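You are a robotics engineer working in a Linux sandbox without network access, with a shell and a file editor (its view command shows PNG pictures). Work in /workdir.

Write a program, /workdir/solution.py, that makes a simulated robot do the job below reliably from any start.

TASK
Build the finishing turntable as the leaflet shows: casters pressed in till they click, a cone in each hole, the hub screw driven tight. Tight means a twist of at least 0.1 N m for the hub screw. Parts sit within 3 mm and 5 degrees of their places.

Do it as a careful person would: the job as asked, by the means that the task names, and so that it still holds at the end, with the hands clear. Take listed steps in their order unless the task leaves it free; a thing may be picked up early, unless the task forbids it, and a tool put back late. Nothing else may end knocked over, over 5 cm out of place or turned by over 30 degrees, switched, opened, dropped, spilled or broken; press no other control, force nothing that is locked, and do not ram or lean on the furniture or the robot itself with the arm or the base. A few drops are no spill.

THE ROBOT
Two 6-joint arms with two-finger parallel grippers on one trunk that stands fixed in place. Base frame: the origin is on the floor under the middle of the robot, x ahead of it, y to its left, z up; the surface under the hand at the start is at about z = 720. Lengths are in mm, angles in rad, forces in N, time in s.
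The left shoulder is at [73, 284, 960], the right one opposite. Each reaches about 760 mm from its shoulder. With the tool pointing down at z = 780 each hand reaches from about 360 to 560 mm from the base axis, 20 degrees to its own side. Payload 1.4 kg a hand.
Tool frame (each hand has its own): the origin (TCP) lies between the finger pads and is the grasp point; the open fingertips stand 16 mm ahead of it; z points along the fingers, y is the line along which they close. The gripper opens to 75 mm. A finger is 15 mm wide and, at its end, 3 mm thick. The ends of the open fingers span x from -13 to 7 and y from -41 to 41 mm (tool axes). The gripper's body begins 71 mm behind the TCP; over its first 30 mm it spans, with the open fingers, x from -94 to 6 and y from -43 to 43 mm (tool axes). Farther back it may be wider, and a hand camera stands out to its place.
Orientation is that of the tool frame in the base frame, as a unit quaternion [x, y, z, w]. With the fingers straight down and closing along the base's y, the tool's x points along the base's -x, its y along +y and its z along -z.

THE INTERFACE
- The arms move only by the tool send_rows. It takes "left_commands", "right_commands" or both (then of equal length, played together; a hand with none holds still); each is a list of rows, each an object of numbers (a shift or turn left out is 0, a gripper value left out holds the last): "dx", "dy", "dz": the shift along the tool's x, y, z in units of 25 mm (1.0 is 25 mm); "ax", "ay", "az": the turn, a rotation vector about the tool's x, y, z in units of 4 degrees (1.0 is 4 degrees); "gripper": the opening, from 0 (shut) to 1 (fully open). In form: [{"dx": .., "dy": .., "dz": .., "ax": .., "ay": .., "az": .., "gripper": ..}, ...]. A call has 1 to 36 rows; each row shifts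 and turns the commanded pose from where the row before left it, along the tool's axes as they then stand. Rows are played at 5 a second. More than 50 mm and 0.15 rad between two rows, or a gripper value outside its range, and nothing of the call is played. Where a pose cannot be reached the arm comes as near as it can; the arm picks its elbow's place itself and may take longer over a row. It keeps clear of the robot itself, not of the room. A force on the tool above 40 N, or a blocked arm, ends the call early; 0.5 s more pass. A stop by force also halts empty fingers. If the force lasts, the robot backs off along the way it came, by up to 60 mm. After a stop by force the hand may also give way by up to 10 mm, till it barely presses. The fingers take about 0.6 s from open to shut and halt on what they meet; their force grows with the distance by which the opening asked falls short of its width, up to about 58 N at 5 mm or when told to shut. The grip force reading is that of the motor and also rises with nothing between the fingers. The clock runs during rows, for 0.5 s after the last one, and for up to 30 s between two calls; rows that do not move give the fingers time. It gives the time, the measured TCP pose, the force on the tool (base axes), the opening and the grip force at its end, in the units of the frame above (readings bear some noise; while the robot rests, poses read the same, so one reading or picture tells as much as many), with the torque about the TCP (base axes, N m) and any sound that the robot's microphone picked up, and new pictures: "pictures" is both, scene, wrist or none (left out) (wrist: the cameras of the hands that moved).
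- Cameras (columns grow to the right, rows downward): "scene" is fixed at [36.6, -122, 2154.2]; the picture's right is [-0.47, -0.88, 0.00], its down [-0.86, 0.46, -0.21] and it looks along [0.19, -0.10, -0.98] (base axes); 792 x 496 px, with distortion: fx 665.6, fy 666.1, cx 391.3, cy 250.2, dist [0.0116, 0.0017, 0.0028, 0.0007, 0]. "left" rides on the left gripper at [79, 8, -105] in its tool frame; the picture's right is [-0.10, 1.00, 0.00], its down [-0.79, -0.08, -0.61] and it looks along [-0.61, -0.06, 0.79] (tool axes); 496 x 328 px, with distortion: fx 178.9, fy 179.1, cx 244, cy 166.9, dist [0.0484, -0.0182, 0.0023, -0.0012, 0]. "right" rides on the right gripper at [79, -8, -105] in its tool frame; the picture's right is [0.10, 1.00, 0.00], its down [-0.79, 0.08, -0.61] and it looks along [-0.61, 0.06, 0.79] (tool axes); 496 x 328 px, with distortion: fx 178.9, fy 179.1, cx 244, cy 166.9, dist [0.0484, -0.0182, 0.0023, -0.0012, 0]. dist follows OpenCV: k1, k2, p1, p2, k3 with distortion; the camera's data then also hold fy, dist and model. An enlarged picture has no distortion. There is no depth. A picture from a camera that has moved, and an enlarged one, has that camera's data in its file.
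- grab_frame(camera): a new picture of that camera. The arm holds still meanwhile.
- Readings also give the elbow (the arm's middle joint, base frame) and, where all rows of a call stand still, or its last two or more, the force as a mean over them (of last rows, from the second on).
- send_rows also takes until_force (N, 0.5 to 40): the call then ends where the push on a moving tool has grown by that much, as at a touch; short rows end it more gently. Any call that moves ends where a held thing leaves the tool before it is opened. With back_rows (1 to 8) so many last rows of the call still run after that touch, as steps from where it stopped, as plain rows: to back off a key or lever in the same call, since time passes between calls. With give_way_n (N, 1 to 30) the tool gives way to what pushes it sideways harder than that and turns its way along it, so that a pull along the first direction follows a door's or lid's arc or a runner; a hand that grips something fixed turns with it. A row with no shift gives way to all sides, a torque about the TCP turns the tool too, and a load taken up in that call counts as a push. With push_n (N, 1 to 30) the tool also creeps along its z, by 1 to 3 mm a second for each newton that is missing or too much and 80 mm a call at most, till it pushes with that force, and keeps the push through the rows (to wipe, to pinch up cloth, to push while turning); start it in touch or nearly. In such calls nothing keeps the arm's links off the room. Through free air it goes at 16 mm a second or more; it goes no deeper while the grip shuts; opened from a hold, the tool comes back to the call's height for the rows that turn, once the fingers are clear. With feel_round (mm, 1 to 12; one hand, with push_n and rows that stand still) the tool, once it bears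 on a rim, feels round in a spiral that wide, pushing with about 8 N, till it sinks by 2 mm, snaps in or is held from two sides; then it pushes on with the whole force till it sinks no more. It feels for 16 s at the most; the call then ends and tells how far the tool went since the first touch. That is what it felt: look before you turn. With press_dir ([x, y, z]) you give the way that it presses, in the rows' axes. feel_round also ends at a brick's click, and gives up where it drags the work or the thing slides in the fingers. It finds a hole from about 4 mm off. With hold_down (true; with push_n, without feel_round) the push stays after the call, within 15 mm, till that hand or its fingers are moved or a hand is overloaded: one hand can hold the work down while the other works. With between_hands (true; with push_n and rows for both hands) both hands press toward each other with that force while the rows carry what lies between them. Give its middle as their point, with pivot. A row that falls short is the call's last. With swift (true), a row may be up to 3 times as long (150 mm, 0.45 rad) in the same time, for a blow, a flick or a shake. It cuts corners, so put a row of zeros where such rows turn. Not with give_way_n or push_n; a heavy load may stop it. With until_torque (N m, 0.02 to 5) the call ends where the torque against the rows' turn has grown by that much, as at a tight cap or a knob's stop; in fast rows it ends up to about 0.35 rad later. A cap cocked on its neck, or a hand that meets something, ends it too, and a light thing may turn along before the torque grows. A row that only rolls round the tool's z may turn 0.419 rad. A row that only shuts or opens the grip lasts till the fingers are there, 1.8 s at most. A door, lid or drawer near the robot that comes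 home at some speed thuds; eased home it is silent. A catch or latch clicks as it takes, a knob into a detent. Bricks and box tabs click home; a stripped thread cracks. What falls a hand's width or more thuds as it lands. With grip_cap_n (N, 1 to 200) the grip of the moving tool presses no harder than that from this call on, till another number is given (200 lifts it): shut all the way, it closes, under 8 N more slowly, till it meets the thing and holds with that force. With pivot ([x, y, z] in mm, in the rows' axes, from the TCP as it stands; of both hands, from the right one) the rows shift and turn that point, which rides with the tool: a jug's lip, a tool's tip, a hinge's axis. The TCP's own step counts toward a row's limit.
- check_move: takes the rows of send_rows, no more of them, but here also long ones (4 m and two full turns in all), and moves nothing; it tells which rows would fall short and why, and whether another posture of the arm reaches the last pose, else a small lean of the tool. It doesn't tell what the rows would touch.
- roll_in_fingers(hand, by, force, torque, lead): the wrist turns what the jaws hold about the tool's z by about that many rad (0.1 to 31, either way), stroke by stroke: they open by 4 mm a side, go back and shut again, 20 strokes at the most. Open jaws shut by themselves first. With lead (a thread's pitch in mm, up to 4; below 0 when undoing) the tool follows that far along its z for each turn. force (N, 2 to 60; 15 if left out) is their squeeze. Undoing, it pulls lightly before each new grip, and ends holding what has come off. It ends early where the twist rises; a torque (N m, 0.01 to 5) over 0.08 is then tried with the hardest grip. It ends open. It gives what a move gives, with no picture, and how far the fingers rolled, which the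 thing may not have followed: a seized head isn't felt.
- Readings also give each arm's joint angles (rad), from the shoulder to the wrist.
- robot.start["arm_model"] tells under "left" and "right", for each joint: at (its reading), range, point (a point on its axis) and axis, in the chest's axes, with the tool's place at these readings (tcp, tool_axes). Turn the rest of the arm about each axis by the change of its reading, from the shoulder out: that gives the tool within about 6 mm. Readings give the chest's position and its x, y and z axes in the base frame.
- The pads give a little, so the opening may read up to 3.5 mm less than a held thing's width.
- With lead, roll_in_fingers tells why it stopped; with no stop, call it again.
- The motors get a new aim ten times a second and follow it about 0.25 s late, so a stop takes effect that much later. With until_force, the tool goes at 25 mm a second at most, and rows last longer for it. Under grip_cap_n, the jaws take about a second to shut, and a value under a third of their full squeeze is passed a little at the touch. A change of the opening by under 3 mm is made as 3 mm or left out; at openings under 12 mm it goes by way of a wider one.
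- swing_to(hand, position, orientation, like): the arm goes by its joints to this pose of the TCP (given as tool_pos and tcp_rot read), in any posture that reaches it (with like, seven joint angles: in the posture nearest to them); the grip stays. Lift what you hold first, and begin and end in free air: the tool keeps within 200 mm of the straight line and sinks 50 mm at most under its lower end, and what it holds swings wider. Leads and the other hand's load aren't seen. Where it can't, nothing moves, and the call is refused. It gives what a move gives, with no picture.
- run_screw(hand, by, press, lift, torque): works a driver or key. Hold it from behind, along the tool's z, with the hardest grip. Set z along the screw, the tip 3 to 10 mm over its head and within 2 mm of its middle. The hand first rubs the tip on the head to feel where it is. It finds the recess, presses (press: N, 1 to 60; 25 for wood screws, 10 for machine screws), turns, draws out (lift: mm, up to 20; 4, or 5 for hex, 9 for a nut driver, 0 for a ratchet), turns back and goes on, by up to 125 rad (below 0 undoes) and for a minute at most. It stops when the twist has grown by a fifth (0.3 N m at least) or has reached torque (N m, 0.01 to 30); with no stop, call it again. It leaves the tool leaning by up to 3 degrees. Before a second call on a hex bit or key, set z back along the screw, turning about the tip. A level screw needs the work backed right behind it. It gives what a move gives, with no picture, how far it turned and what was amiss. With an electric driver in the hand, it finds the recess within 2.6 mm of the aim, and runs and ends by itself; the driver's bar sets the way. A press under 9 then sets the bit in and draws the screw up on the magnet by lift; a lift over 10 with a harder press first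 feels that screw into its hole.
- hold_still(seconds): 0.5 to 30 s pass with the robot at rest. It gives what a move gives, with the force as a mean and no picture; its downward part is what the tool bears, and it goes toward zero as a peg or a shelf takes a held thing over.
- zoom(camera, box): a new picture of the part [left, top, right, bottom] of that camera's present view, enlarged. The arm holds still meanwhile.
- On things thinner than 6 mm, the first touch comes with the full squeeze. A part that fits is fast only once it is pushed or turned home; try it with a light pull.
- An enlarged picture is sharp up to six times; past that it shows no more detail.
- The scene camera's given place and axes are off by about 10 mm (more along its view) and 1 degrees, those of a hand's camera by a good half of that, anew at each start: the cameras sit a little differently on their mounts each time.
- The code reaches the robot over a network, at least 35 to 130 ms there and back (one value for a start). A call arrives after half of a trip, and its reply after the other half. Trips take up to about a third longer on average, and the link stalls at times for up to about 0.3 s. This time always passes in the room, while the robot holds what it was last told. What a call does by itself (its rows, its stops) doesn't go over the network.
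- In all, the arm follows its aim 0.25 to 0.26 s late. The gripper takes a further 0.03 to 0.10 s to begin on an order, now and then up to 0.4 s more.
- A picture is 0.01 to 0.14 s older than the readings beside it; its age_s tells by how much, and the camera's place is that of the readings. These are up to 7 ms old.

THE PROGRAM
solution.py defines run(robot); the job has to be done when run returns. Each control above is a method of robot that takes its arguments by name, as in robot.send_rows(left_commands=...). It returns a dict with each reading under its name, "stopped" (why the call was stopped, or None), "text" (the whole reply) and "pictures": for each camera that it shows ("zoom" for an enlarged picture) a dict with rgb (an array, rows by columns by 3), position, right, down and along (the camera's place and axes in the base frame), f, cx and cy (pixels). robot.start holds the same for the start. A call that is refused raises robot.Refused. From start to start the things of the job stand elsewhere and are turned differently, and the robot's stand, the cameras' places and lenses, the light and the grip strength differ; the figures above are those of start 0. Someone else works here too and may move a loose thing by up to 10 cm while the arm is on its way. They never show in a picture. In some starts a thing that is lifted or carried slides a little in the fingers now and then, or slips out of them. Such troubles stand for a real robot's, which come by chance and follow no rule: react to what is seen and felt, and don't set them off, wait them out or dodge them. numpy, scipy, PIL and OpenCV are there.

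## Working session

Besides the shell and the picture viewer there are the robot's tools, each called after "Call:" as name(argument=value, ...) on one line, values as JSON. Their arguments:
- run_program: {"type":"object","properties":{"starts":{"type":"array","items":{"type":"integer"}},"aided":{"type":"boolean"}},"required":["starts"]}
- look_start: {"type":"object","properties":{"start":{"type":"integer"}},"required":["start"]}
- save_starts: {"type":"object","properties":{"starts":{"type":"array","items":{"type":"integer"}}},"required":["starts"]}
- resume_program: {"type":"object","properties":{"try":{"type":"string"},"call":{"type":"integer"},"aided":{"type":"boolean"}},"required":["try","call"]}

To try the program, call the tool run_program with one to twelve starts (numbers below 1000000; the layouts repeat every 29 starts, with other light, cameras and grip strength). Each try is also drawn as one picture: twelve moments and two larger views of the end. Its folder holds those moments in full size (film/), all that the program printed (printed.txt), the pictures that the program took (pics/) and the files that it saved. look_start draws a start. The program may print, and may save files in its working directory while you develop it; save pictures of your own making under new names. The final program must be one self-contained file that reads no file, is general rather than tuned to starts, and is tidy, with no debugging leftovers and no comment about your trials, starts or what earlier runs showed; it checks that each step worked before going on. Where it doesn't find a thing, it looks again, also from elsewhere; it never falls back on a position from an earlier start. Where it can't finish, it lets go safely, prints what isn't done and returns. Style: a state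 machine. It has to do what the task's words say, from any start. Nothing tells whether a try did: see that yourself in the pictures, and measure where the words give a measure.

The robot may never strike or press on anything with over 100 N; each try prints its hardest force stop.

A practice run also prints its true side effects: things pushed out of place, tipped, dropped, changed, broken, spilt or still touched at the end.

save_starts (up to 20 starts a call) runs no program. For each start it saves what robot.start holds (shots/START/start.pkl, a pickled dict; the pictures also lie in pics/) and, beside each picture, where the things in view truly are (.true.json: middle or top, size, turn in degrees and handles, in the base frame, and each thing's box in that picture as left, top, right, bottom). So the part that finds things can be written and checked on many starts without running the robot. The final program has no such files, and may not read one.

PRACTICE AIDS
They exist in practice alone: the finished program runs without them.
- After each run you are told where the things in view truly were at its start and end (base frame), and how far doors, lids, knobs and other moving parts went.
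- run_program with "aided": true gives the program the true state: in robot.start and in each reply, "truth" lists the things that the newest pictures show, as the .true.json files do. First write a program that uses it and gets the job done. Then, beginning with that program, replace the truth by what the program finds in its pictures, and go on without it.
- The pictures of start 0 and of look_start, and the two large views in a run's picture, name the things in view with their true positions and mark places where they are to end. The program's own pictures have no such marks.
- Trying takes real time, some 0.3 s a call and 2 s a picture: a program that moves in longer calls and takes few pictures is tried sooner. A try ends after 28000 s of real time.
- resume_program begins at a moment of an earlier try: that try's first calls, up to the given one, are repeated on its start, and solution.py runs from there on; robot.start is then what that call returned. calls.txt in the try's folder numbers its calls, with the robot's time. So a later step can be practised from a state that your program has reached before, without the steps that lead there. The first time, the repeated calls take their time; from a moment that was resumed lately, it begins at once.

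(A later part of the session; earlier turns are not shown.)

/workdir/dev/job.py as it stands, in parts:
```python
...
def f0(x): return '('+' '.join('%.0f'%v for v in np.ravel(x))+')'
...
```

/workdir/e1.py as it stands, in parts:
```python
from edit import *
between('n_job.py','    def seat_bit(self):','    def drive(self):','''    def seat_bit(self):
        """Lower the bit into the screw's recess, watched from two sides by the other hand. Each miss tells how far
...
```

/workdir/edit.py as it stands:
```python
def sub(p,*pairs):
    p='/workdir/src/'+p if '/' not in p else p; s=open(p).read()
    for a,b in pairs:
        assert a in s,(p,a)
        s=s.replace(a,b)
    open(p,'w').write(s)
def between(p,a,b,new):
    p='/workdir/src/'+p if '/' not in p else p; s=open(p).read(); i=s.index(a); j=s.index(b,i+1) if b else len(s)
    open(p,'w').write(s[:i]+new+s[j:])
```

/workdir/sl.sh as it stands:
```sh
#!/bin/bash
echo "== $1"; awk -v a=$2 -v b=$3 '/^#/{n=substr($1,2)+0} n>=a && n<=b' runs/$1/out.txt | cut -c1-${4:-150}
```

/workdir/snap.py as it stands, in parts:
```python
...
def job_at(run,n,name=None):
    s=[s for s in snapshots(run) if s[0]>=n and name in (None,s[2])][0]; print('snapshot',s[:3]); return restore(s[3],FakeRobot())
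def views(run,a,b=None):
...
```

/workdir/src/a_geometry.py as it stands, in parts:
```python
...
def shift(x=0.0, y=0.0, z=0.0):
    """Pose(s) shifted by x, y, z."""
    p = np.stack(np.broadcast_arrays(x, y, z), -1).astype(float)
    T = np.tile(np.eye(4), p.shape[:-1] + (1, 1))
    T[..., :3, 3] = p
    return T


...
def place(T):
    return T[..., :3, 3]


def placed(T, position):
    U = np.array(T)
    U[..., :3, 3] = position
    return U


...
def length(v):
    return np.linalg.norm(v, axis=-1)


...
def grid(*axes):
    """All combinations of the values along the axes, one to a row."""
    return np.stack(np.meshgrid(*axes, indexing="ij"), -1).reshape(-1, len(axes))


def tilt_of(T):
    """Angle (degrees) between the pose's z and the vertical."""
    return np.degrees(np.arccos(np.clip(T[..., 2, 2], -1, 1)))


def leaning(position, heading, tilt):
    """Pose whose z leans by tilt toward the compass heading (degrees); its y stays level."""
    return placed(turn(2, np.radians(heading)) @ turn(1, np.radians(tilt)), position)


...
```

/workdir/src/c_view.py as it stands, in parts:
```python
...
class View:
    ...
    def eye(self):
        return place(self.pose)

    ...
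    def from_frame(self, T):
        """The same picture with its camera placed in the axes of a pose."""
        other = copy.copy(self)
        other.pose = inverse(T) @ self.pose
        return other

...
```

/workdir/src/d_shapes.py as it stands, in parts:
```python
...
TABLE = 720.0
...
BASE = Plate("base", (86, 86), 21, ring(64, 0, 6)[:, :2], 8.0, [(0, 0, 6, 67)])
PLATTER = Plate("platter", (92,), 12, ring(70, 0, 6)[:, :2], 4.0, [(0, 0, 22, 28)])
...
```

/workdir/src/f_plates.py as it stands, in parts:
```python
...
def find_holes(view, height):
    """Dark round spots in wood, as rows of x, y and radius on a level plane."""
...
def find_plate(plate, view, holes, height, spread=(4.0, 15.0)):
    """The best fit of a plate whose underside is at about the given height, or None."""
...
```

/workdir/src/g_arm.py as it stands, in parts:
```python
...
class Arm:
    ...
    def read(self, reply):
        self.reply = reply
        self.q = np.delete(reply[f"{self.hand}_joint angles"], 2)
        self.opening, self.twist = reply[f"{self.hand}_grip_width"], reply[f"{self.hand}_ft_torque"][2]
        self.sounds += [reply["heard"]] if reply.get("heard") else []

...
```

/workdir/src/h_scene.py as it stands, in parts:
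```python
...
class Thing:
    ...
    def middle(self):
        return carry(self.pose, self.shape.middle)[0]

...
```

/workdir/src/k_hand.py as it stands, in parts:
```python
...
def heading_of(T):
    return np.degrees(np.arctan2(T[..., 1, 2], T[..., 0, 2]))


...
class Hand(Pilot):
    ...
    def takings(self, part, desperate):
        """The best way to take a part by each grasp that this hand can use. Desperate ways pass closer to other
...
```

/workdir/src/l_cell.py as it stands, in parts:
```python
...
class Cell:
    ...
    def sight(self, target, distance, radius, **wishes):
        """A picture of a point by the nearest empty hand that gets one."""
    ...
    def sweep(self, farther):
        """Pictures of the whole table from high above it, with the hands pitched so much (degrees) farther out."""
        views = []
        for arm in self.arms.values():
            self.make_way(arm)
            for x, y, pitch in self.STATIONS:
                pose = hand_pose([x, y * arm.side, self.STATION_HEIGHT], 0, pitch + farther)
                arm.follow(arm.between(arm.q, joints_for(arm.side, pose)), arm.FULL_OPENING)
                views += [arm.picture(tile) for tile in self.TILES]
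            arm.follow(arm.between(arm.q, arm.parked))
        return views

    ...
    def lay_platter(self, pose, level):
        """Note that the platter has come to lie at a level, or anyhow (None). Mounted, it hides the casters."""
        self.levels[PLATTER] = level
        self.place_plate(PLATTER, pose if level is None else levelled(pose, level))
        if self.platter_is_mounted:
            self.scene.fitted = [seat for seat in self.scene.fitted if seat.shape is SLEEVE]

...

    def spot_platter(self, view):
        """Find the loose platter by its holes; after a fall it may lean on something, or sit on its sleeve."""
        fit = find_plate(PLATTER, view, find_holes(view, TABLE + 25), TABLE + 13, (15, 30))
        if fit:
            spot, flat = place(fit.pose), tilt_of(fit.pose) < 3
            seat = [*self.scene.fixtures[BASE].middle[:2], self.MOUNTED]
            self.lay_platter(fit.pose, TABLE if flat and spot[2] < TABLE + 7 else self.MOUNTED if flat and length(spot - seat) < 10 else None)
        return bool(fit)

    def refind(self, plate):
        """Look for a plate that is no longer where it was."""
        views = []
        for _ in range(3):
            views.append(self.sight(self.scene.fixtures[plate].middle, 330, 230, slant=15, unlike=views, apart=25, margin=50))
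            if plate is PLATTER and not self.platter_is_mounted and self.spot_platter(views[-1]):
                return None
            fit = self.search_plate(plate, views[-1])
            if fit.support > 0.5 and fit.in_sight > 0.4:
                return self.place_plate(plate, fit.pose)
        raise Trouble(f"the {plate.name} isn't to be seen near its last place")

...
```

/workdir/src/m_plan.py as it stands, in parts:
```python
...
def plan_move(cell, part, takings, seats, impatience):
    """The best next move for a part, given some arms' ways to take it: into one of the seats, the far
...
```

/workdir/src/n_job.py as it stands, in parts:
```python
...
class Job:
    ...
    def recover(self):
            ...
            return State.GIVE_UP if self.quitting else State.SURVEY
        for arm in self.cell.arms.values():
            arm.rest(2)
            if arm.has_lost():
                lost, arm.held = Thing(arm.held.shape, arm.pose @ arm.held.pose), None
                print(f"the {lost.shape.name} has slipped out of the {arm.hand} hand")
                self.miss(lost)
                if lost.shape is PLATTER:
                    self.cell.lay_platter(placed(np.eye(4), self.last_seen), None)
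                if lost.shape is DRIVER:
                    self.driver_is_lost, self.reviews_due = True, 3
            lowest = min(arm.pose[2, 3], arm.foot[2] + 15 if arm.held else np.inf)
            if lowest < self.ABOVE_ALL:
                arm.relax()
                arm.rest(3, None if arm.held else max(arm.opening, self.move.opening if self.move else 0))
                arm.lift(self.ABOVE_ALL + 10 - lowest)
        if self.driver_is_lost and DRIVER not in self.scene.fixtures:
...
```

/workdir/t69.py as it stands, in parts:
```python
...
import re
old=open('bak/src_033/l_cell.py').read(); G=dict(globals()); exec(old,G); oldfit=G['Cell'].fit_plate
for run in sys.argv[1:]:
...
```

View /workdir/view/a.png

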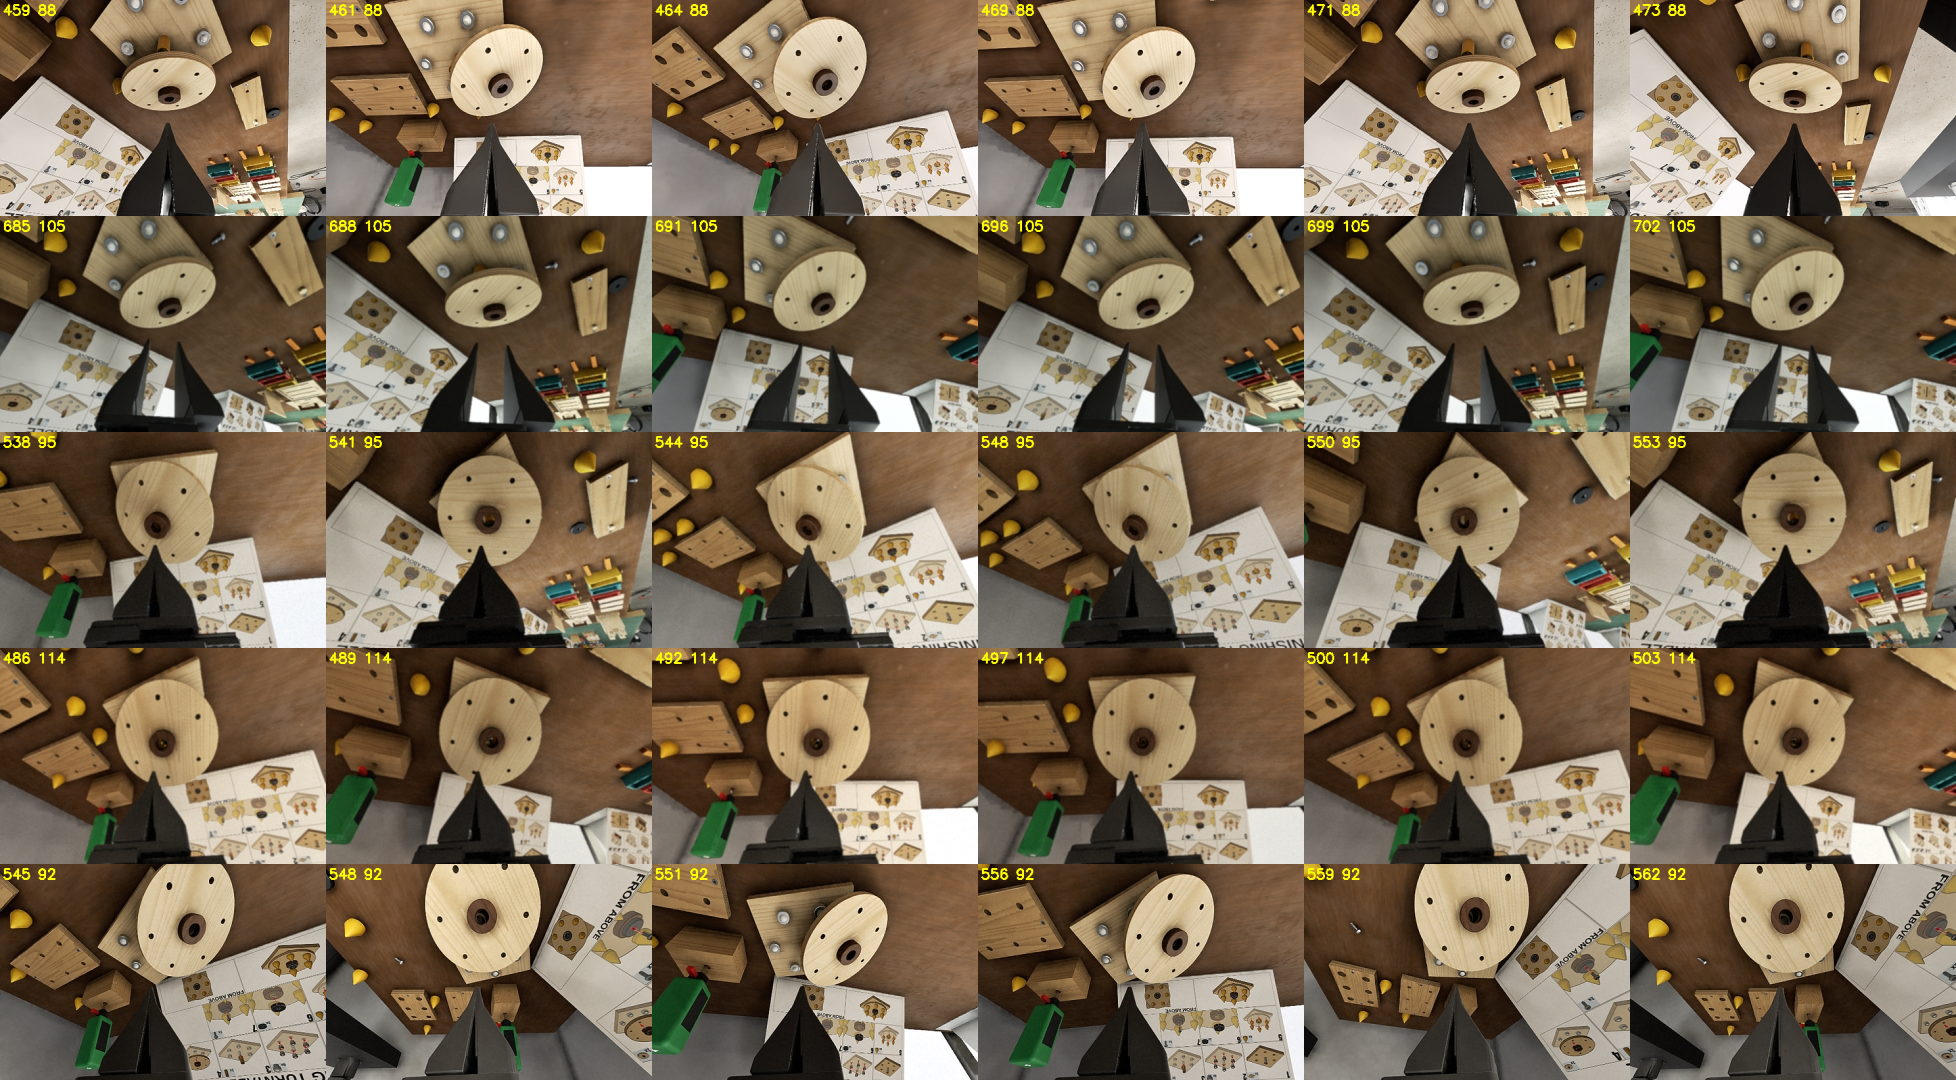

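```bash
cd /workdir; cp -r src bak/src_040; cat > e.py <<'EOF'
from edit import *
between('l_cell.py','    def spot_platter(self, view):','    def refind(self','''    def spot_platter(self, view):
        """Find the loose platter by its holes; after a fall it may lean on something, or sit on its sleeve."""
        x, y, _ = self.scene.fixtures[PLATTER].middle
        fits = []
        for heading, tilt, height in np.r_[grid([0], [0], [8, 40]), grid(range(0, 360, 30), [15, 28], [45])]:
            frame = leaning([x, y, TABLE + height], heading, tilt)
            slanted = view.from_frame(frame)
            fit = find_plate(PLATTER, slanted, find_holes(slanted, PLATTER.thickness), 0, (15, 40))
            fits += [(fit.support, frame @ fit.pose)] if fit else []
        if fits:
            pose = max(fits, key=lambda fit: fit[0])[1]
            spot, flat, seat = place(pose), tilt_of(pose) < 3, [*self.scene.fixtures[BASE].middle[:2], self.MOUNTED]
            self.lay_platter(pose, TABLE if flat and spot[2] < TABLE + 7 else self.MOUNTED if flat and length(spot - seat) < 10 else None)
        return bool(fits)

''')
sub('l_cell.py',('''        views = []
        for _ in range(3):
            views.append(self.sight(self.scene.fixtures[plate].middle, 330, 230, slant=15, unlike=views, apart=25, margin=50))
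''','''        views, skip = [], [self.scene.fixtures[plate], *self.scene.fitted]
        for _ in range(3):
            views.append(self.sight(skip[0].middle, 330, 230, slant=15, unlike=views, apart=25, margin=50, skip=skip))
'''))
sub('n_job.py',('self.cell.lay_platter(placed(np.eye(4), self.last_seen), None)','self.cell.lay_platter(shift(*self.last_seen + [0, 0, 50]), None)'))
EOF
python e.py; cat > t100.py <<'EOF'
exec(open('snap.py').read())
for run,a,true in (('040_start88',455,'476 -23 770 t24'),('040_start105',681,'513 11 774 t27'),('040_start95',535,'488 121 796 t27'),('040_start114',483,'465 7 796 t25'),('040_start92',543,''),('040_start102',745,''),('040_start89',437,''),('037_start1042',None,'')):
    if a is None: a=[int(l.split()[0][1:]) for l in open(f'runs/{run}/out.txt') if 'EXAMINE platter' in l][1]
    job=job_at(run,a,'EXAMINE'); cell=job.cell; p0=job.scene.fixtures[PLATTER].pose.copy(); p0[2,3]=770
    print(run,true)
    for v in [v for v in views(run,a,a+22) if v.tag=='EXAMINE'][:4]:
        cell.lay_platter(p0,None); t=time.time(); ok=cell.spot_platter(v); T=job.scene.fixtures[PLATTER].pose
        msg=''
        if ok and cell.levels[PLATTER]!=cell.MOUNTED and not globals().get('done')==run:
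            done=run; part=job.scene.fixtures[PLATTER]; m=plan_move(cell,part,{arm:arm.takings(part,False) for arm in cell.arms.values()},job.seats,0)
            msg=m and f"{m.arm.hand} cost {m.cost:.1f} {'seat' if m.seat else 'TABLE'} slant {180-tilt_of(m.taking):.0f}/{180-tilt_of(m.setting):.0f}"
        print('  ',v.n,ok,f0(place(T@shift(z=14))),'t%.0f h%.0f'%(tilt_of(T),heading_of(T)),cell.levels[PLATTER],'%.1fs'%(time.time()-t),msg)
EOF
python t100.py | grep -v snapshot
```

```text
040_start88 476 -23 770 t24
   459 False (473 -43 784) t0 h0 None 0.3s 
   461 True (470 -20 770) t24 h70 None 1.2s left cost 2.0 seat slant 6/20
   464 True (470 -20 770) t24 h70 None 0.3s 
   469 True (471 -20 771) t24 h70 None 0.2s 
040_start105 513 11 774 t27
   685 False (513 -11 784) t0 h0 None 0.3s 
   688 False (513 -11 784) t0 h0 None 0.3s 
   691 False (513 -11 784) t0 h0 None 0.2s 
   696 False (513 -11 784) t0 h0 None 0.2s 
040_start95 488 121 796 t27
   538 True (493 119 795) t27 h-117 None 1.3s left cost 1.4 seat slant 12/15
   541 True (494 118 796) t26 h-117 None 0.2s 
   544 True (494 119 795) t27 h-117 None 0.2s 
   548 True (494 119 796) t27 h-117 None 0.2s 
040_start114 465 7 796 t25
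   486 True (464 9 797) t25 h-166 None 0.9s left cost 1.8 seat slant 15/10
   489 True (465 8 797) t25 h-165 None 0.1s 
   492 True (465 9 797) t25 h-165 None 0.1s 
   497 True (464 9 796) t25 h-165 None 0.1s 
040_start92 
   545 True (529 157 770) t24 h100 None 0.7s left cost 2.0 seat slant 6/20
   548 True (529 158 770) t24 h99 None 0.3s 
   551 False (543 98 784) t0 h0 None 0.2s 
   556 True (529 158 770) t24 h99 None 0.3s 
040_start102 
   747 True (477 314 734) t0 h0 720.0 1.3s left cost 0.0 seat slant 0/0
040_start89 
   449 True (450 69 769) t0 h0 755.0 0.2s 
   453 False (450 71 784) t0 h0 None 0.1s 
037_start1042 
   455 True (504 173 746) t7 h91 None 1.5s left cost 1.2 seat slant 4/5
   458 True (502 173 746) t7 h93 None 0.4s 
   461 True (502 175 745) t7 h90 None 0.3s 
   464 True (504 172 746) t7 h92 None 0.2s 
```

```bash
cd /workdir; ./sl.sh 040_start89 760 880 170 | grep -v "steer" | head -48; ./sl.sh 040_start111 790 925 190 | grep "found\|INJ\|TAKE:\|SEARCH" | head; ./sl.sh 040_start99 910 1040 190 | grep "found\|INJ\|TAKE:\|SEARCH"| head -20
```

```text
== 040_start89
#767 1300s cpu172 CARRY screw 1
    held 0.59 (3.2 0.2 13.7) lean 40.0 0.1 h 15.0 w 9.4
    plan 1s left cost 29.2 seat(451 68 783) t0 slant 40/40 open 9.4
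    plate platter 0.70 sight 0.74 (0.2 1.5 -0.3 0.4) #771
#771 1311s cpu175 INSERT screw 1
    held 0.64 (3.1 0.2 13.6) lean 39.7 0.1 h 15.1 w 9.4
    plate platter 0.70 sight 0.76 (0.2 0.2 0.2 0.5) #774
INJECTED screw INSERT row 7 of 9 (451 82 811) w 9.0 None
INSERT: the left arm was stopped: the held thing left the tool
#782 1324s cpu175 RECOVER screw 1
#788 1331s cpu175 CARRY screw 1
    held 0.54 (2.9 0.2 13.4) lean 39.4 0.2 h 15.2 w 9.0
    plan 1s left cost 27.2 seat(452 68 784) t0 slant 42/39 open 9.0
    plate platter 0.74 sight 0.83 (-0.1 -0.4 -0.5 -0.5) #791
#791 1335s cpu176 INSERT screw 1
    held 0.50 (2.9 0.3 13.3) lean 39.3 0.2 h 15.4 w 9.0
    plate platter 0.69 sight 0.82 (-0.2 0.2 -0.6 0.3) #794
    screw foot (443.0 67.2 787.8) #800
    peck depth 5.5 #800
    screw foot (443.8 65.5 787.5) #805
    screw foot (441.5 64.6 787.7) #810
    screw foot (442.3 67.4 787.6) #815
    screw foot (444.3 64.9 787.9) #820
    screw foot (443.1 64.4 787.2) #825
    screw foot (442.3 66.4 787.4) #830
    screw foot (444.7 64.2 788.0) #835
    started True 5.1 #836
#839 1398s cpu177 CHECK screw 1
    plate platter 0.63 sight 0.88 (0.0 -0.6 1.4 -0.8) #841
    plate platter 0.71 sight 0.90 (-0.0 0.4 -1.4 -0.2) #844
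    seat False 1.4 mm 0.5 deg 0.25  (452 67 793) 
the screw doesn't sit in its place
#845 1410s cpu178 EXAMINE screw 1
    found 0s 
    found 0s 
#850 1416s cpu178 SEARCH screw 1
#852 1424s cpu179 SEARCH screw 1
#852 1424s cpu179 SEARCH screw 1
#852 1424s cpu179 SEARCH screw 1
    found 0s 
#858 1430s cpu180 CHOOSE screw 1
#858 1430s cpu180 EXAMINE screw 1
    found 0s 
#864 1440s cpu181 SEARCH screw 1
    found 1s screw(774 46 724)t81 a0.87 
#870 1442s cpu183 CHOOSE screw 1
#870 1442s cpu183 SEARCH screw 1
    found 2s 
TAKE: the fingers shut to 0.0 mm on the washer
    found 2s 
TAKE: the fingers shut to 0.0 mm on the washer
    found 1s washer(188 -71 736)t91 a0.50 T(458 -14 772)t0
#841 1357s cpu191 SEARCH washer 2
    found 3s screw(228 -31 724)t81 a1.09 ; washer(187 -44 737)t90 a0.39 T(458 -14 772)t0
    found 1s screw(229 -31 723)t81 a0.86 
#851 1375s cpu196 SEARCH washer 2
#852 1382s cpu197 SEARCH washer 2
INJECTED washer CARRY row 7 of 24 (288 173 886) w 0.0 None
    found 0s washer(193 -120 735)t90 a0.53 T(322 242 724)t0
    found 0s washer(195 -112 737)t89 a0.83 T(322 242 724)t0
TAKE: the fingers shut to 0.0 mm on the washer
    found 0s washer(195 -110 736)t89 a0.69 T(322 242 724)t0
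TAKE: the fingers shut to 0.0 mm on the washer
    found 0s washer(195 -102 737)t90 a0.78 T(322 242 724)t0
TAKE: the fingers shut to 0.0 mm on the washer
    found 0s washer(195 -104 737)t90 a0.54 T(322 242 724)t0
TAKE: the fingers don't get round the washer
    found 0s washer(196 -82 738)t89 a0.75 T(322 242 724)t0
TAKE: the right arm was stopped: row 1 (row 1: the arm would meet the robot's body; short by 8.0 mm and 0.0 rad)
    found 0s washer(196 -76 737)t90 a0.42 T(322 242 724)t0
TAKE: the fingers shut to 0.0 mm on the washer
    found 0s washer(195 -66 738)t90 a0.49 T(322 242 724)t0
TAKE: the fingers shut to 0.0 mm on the washer
```

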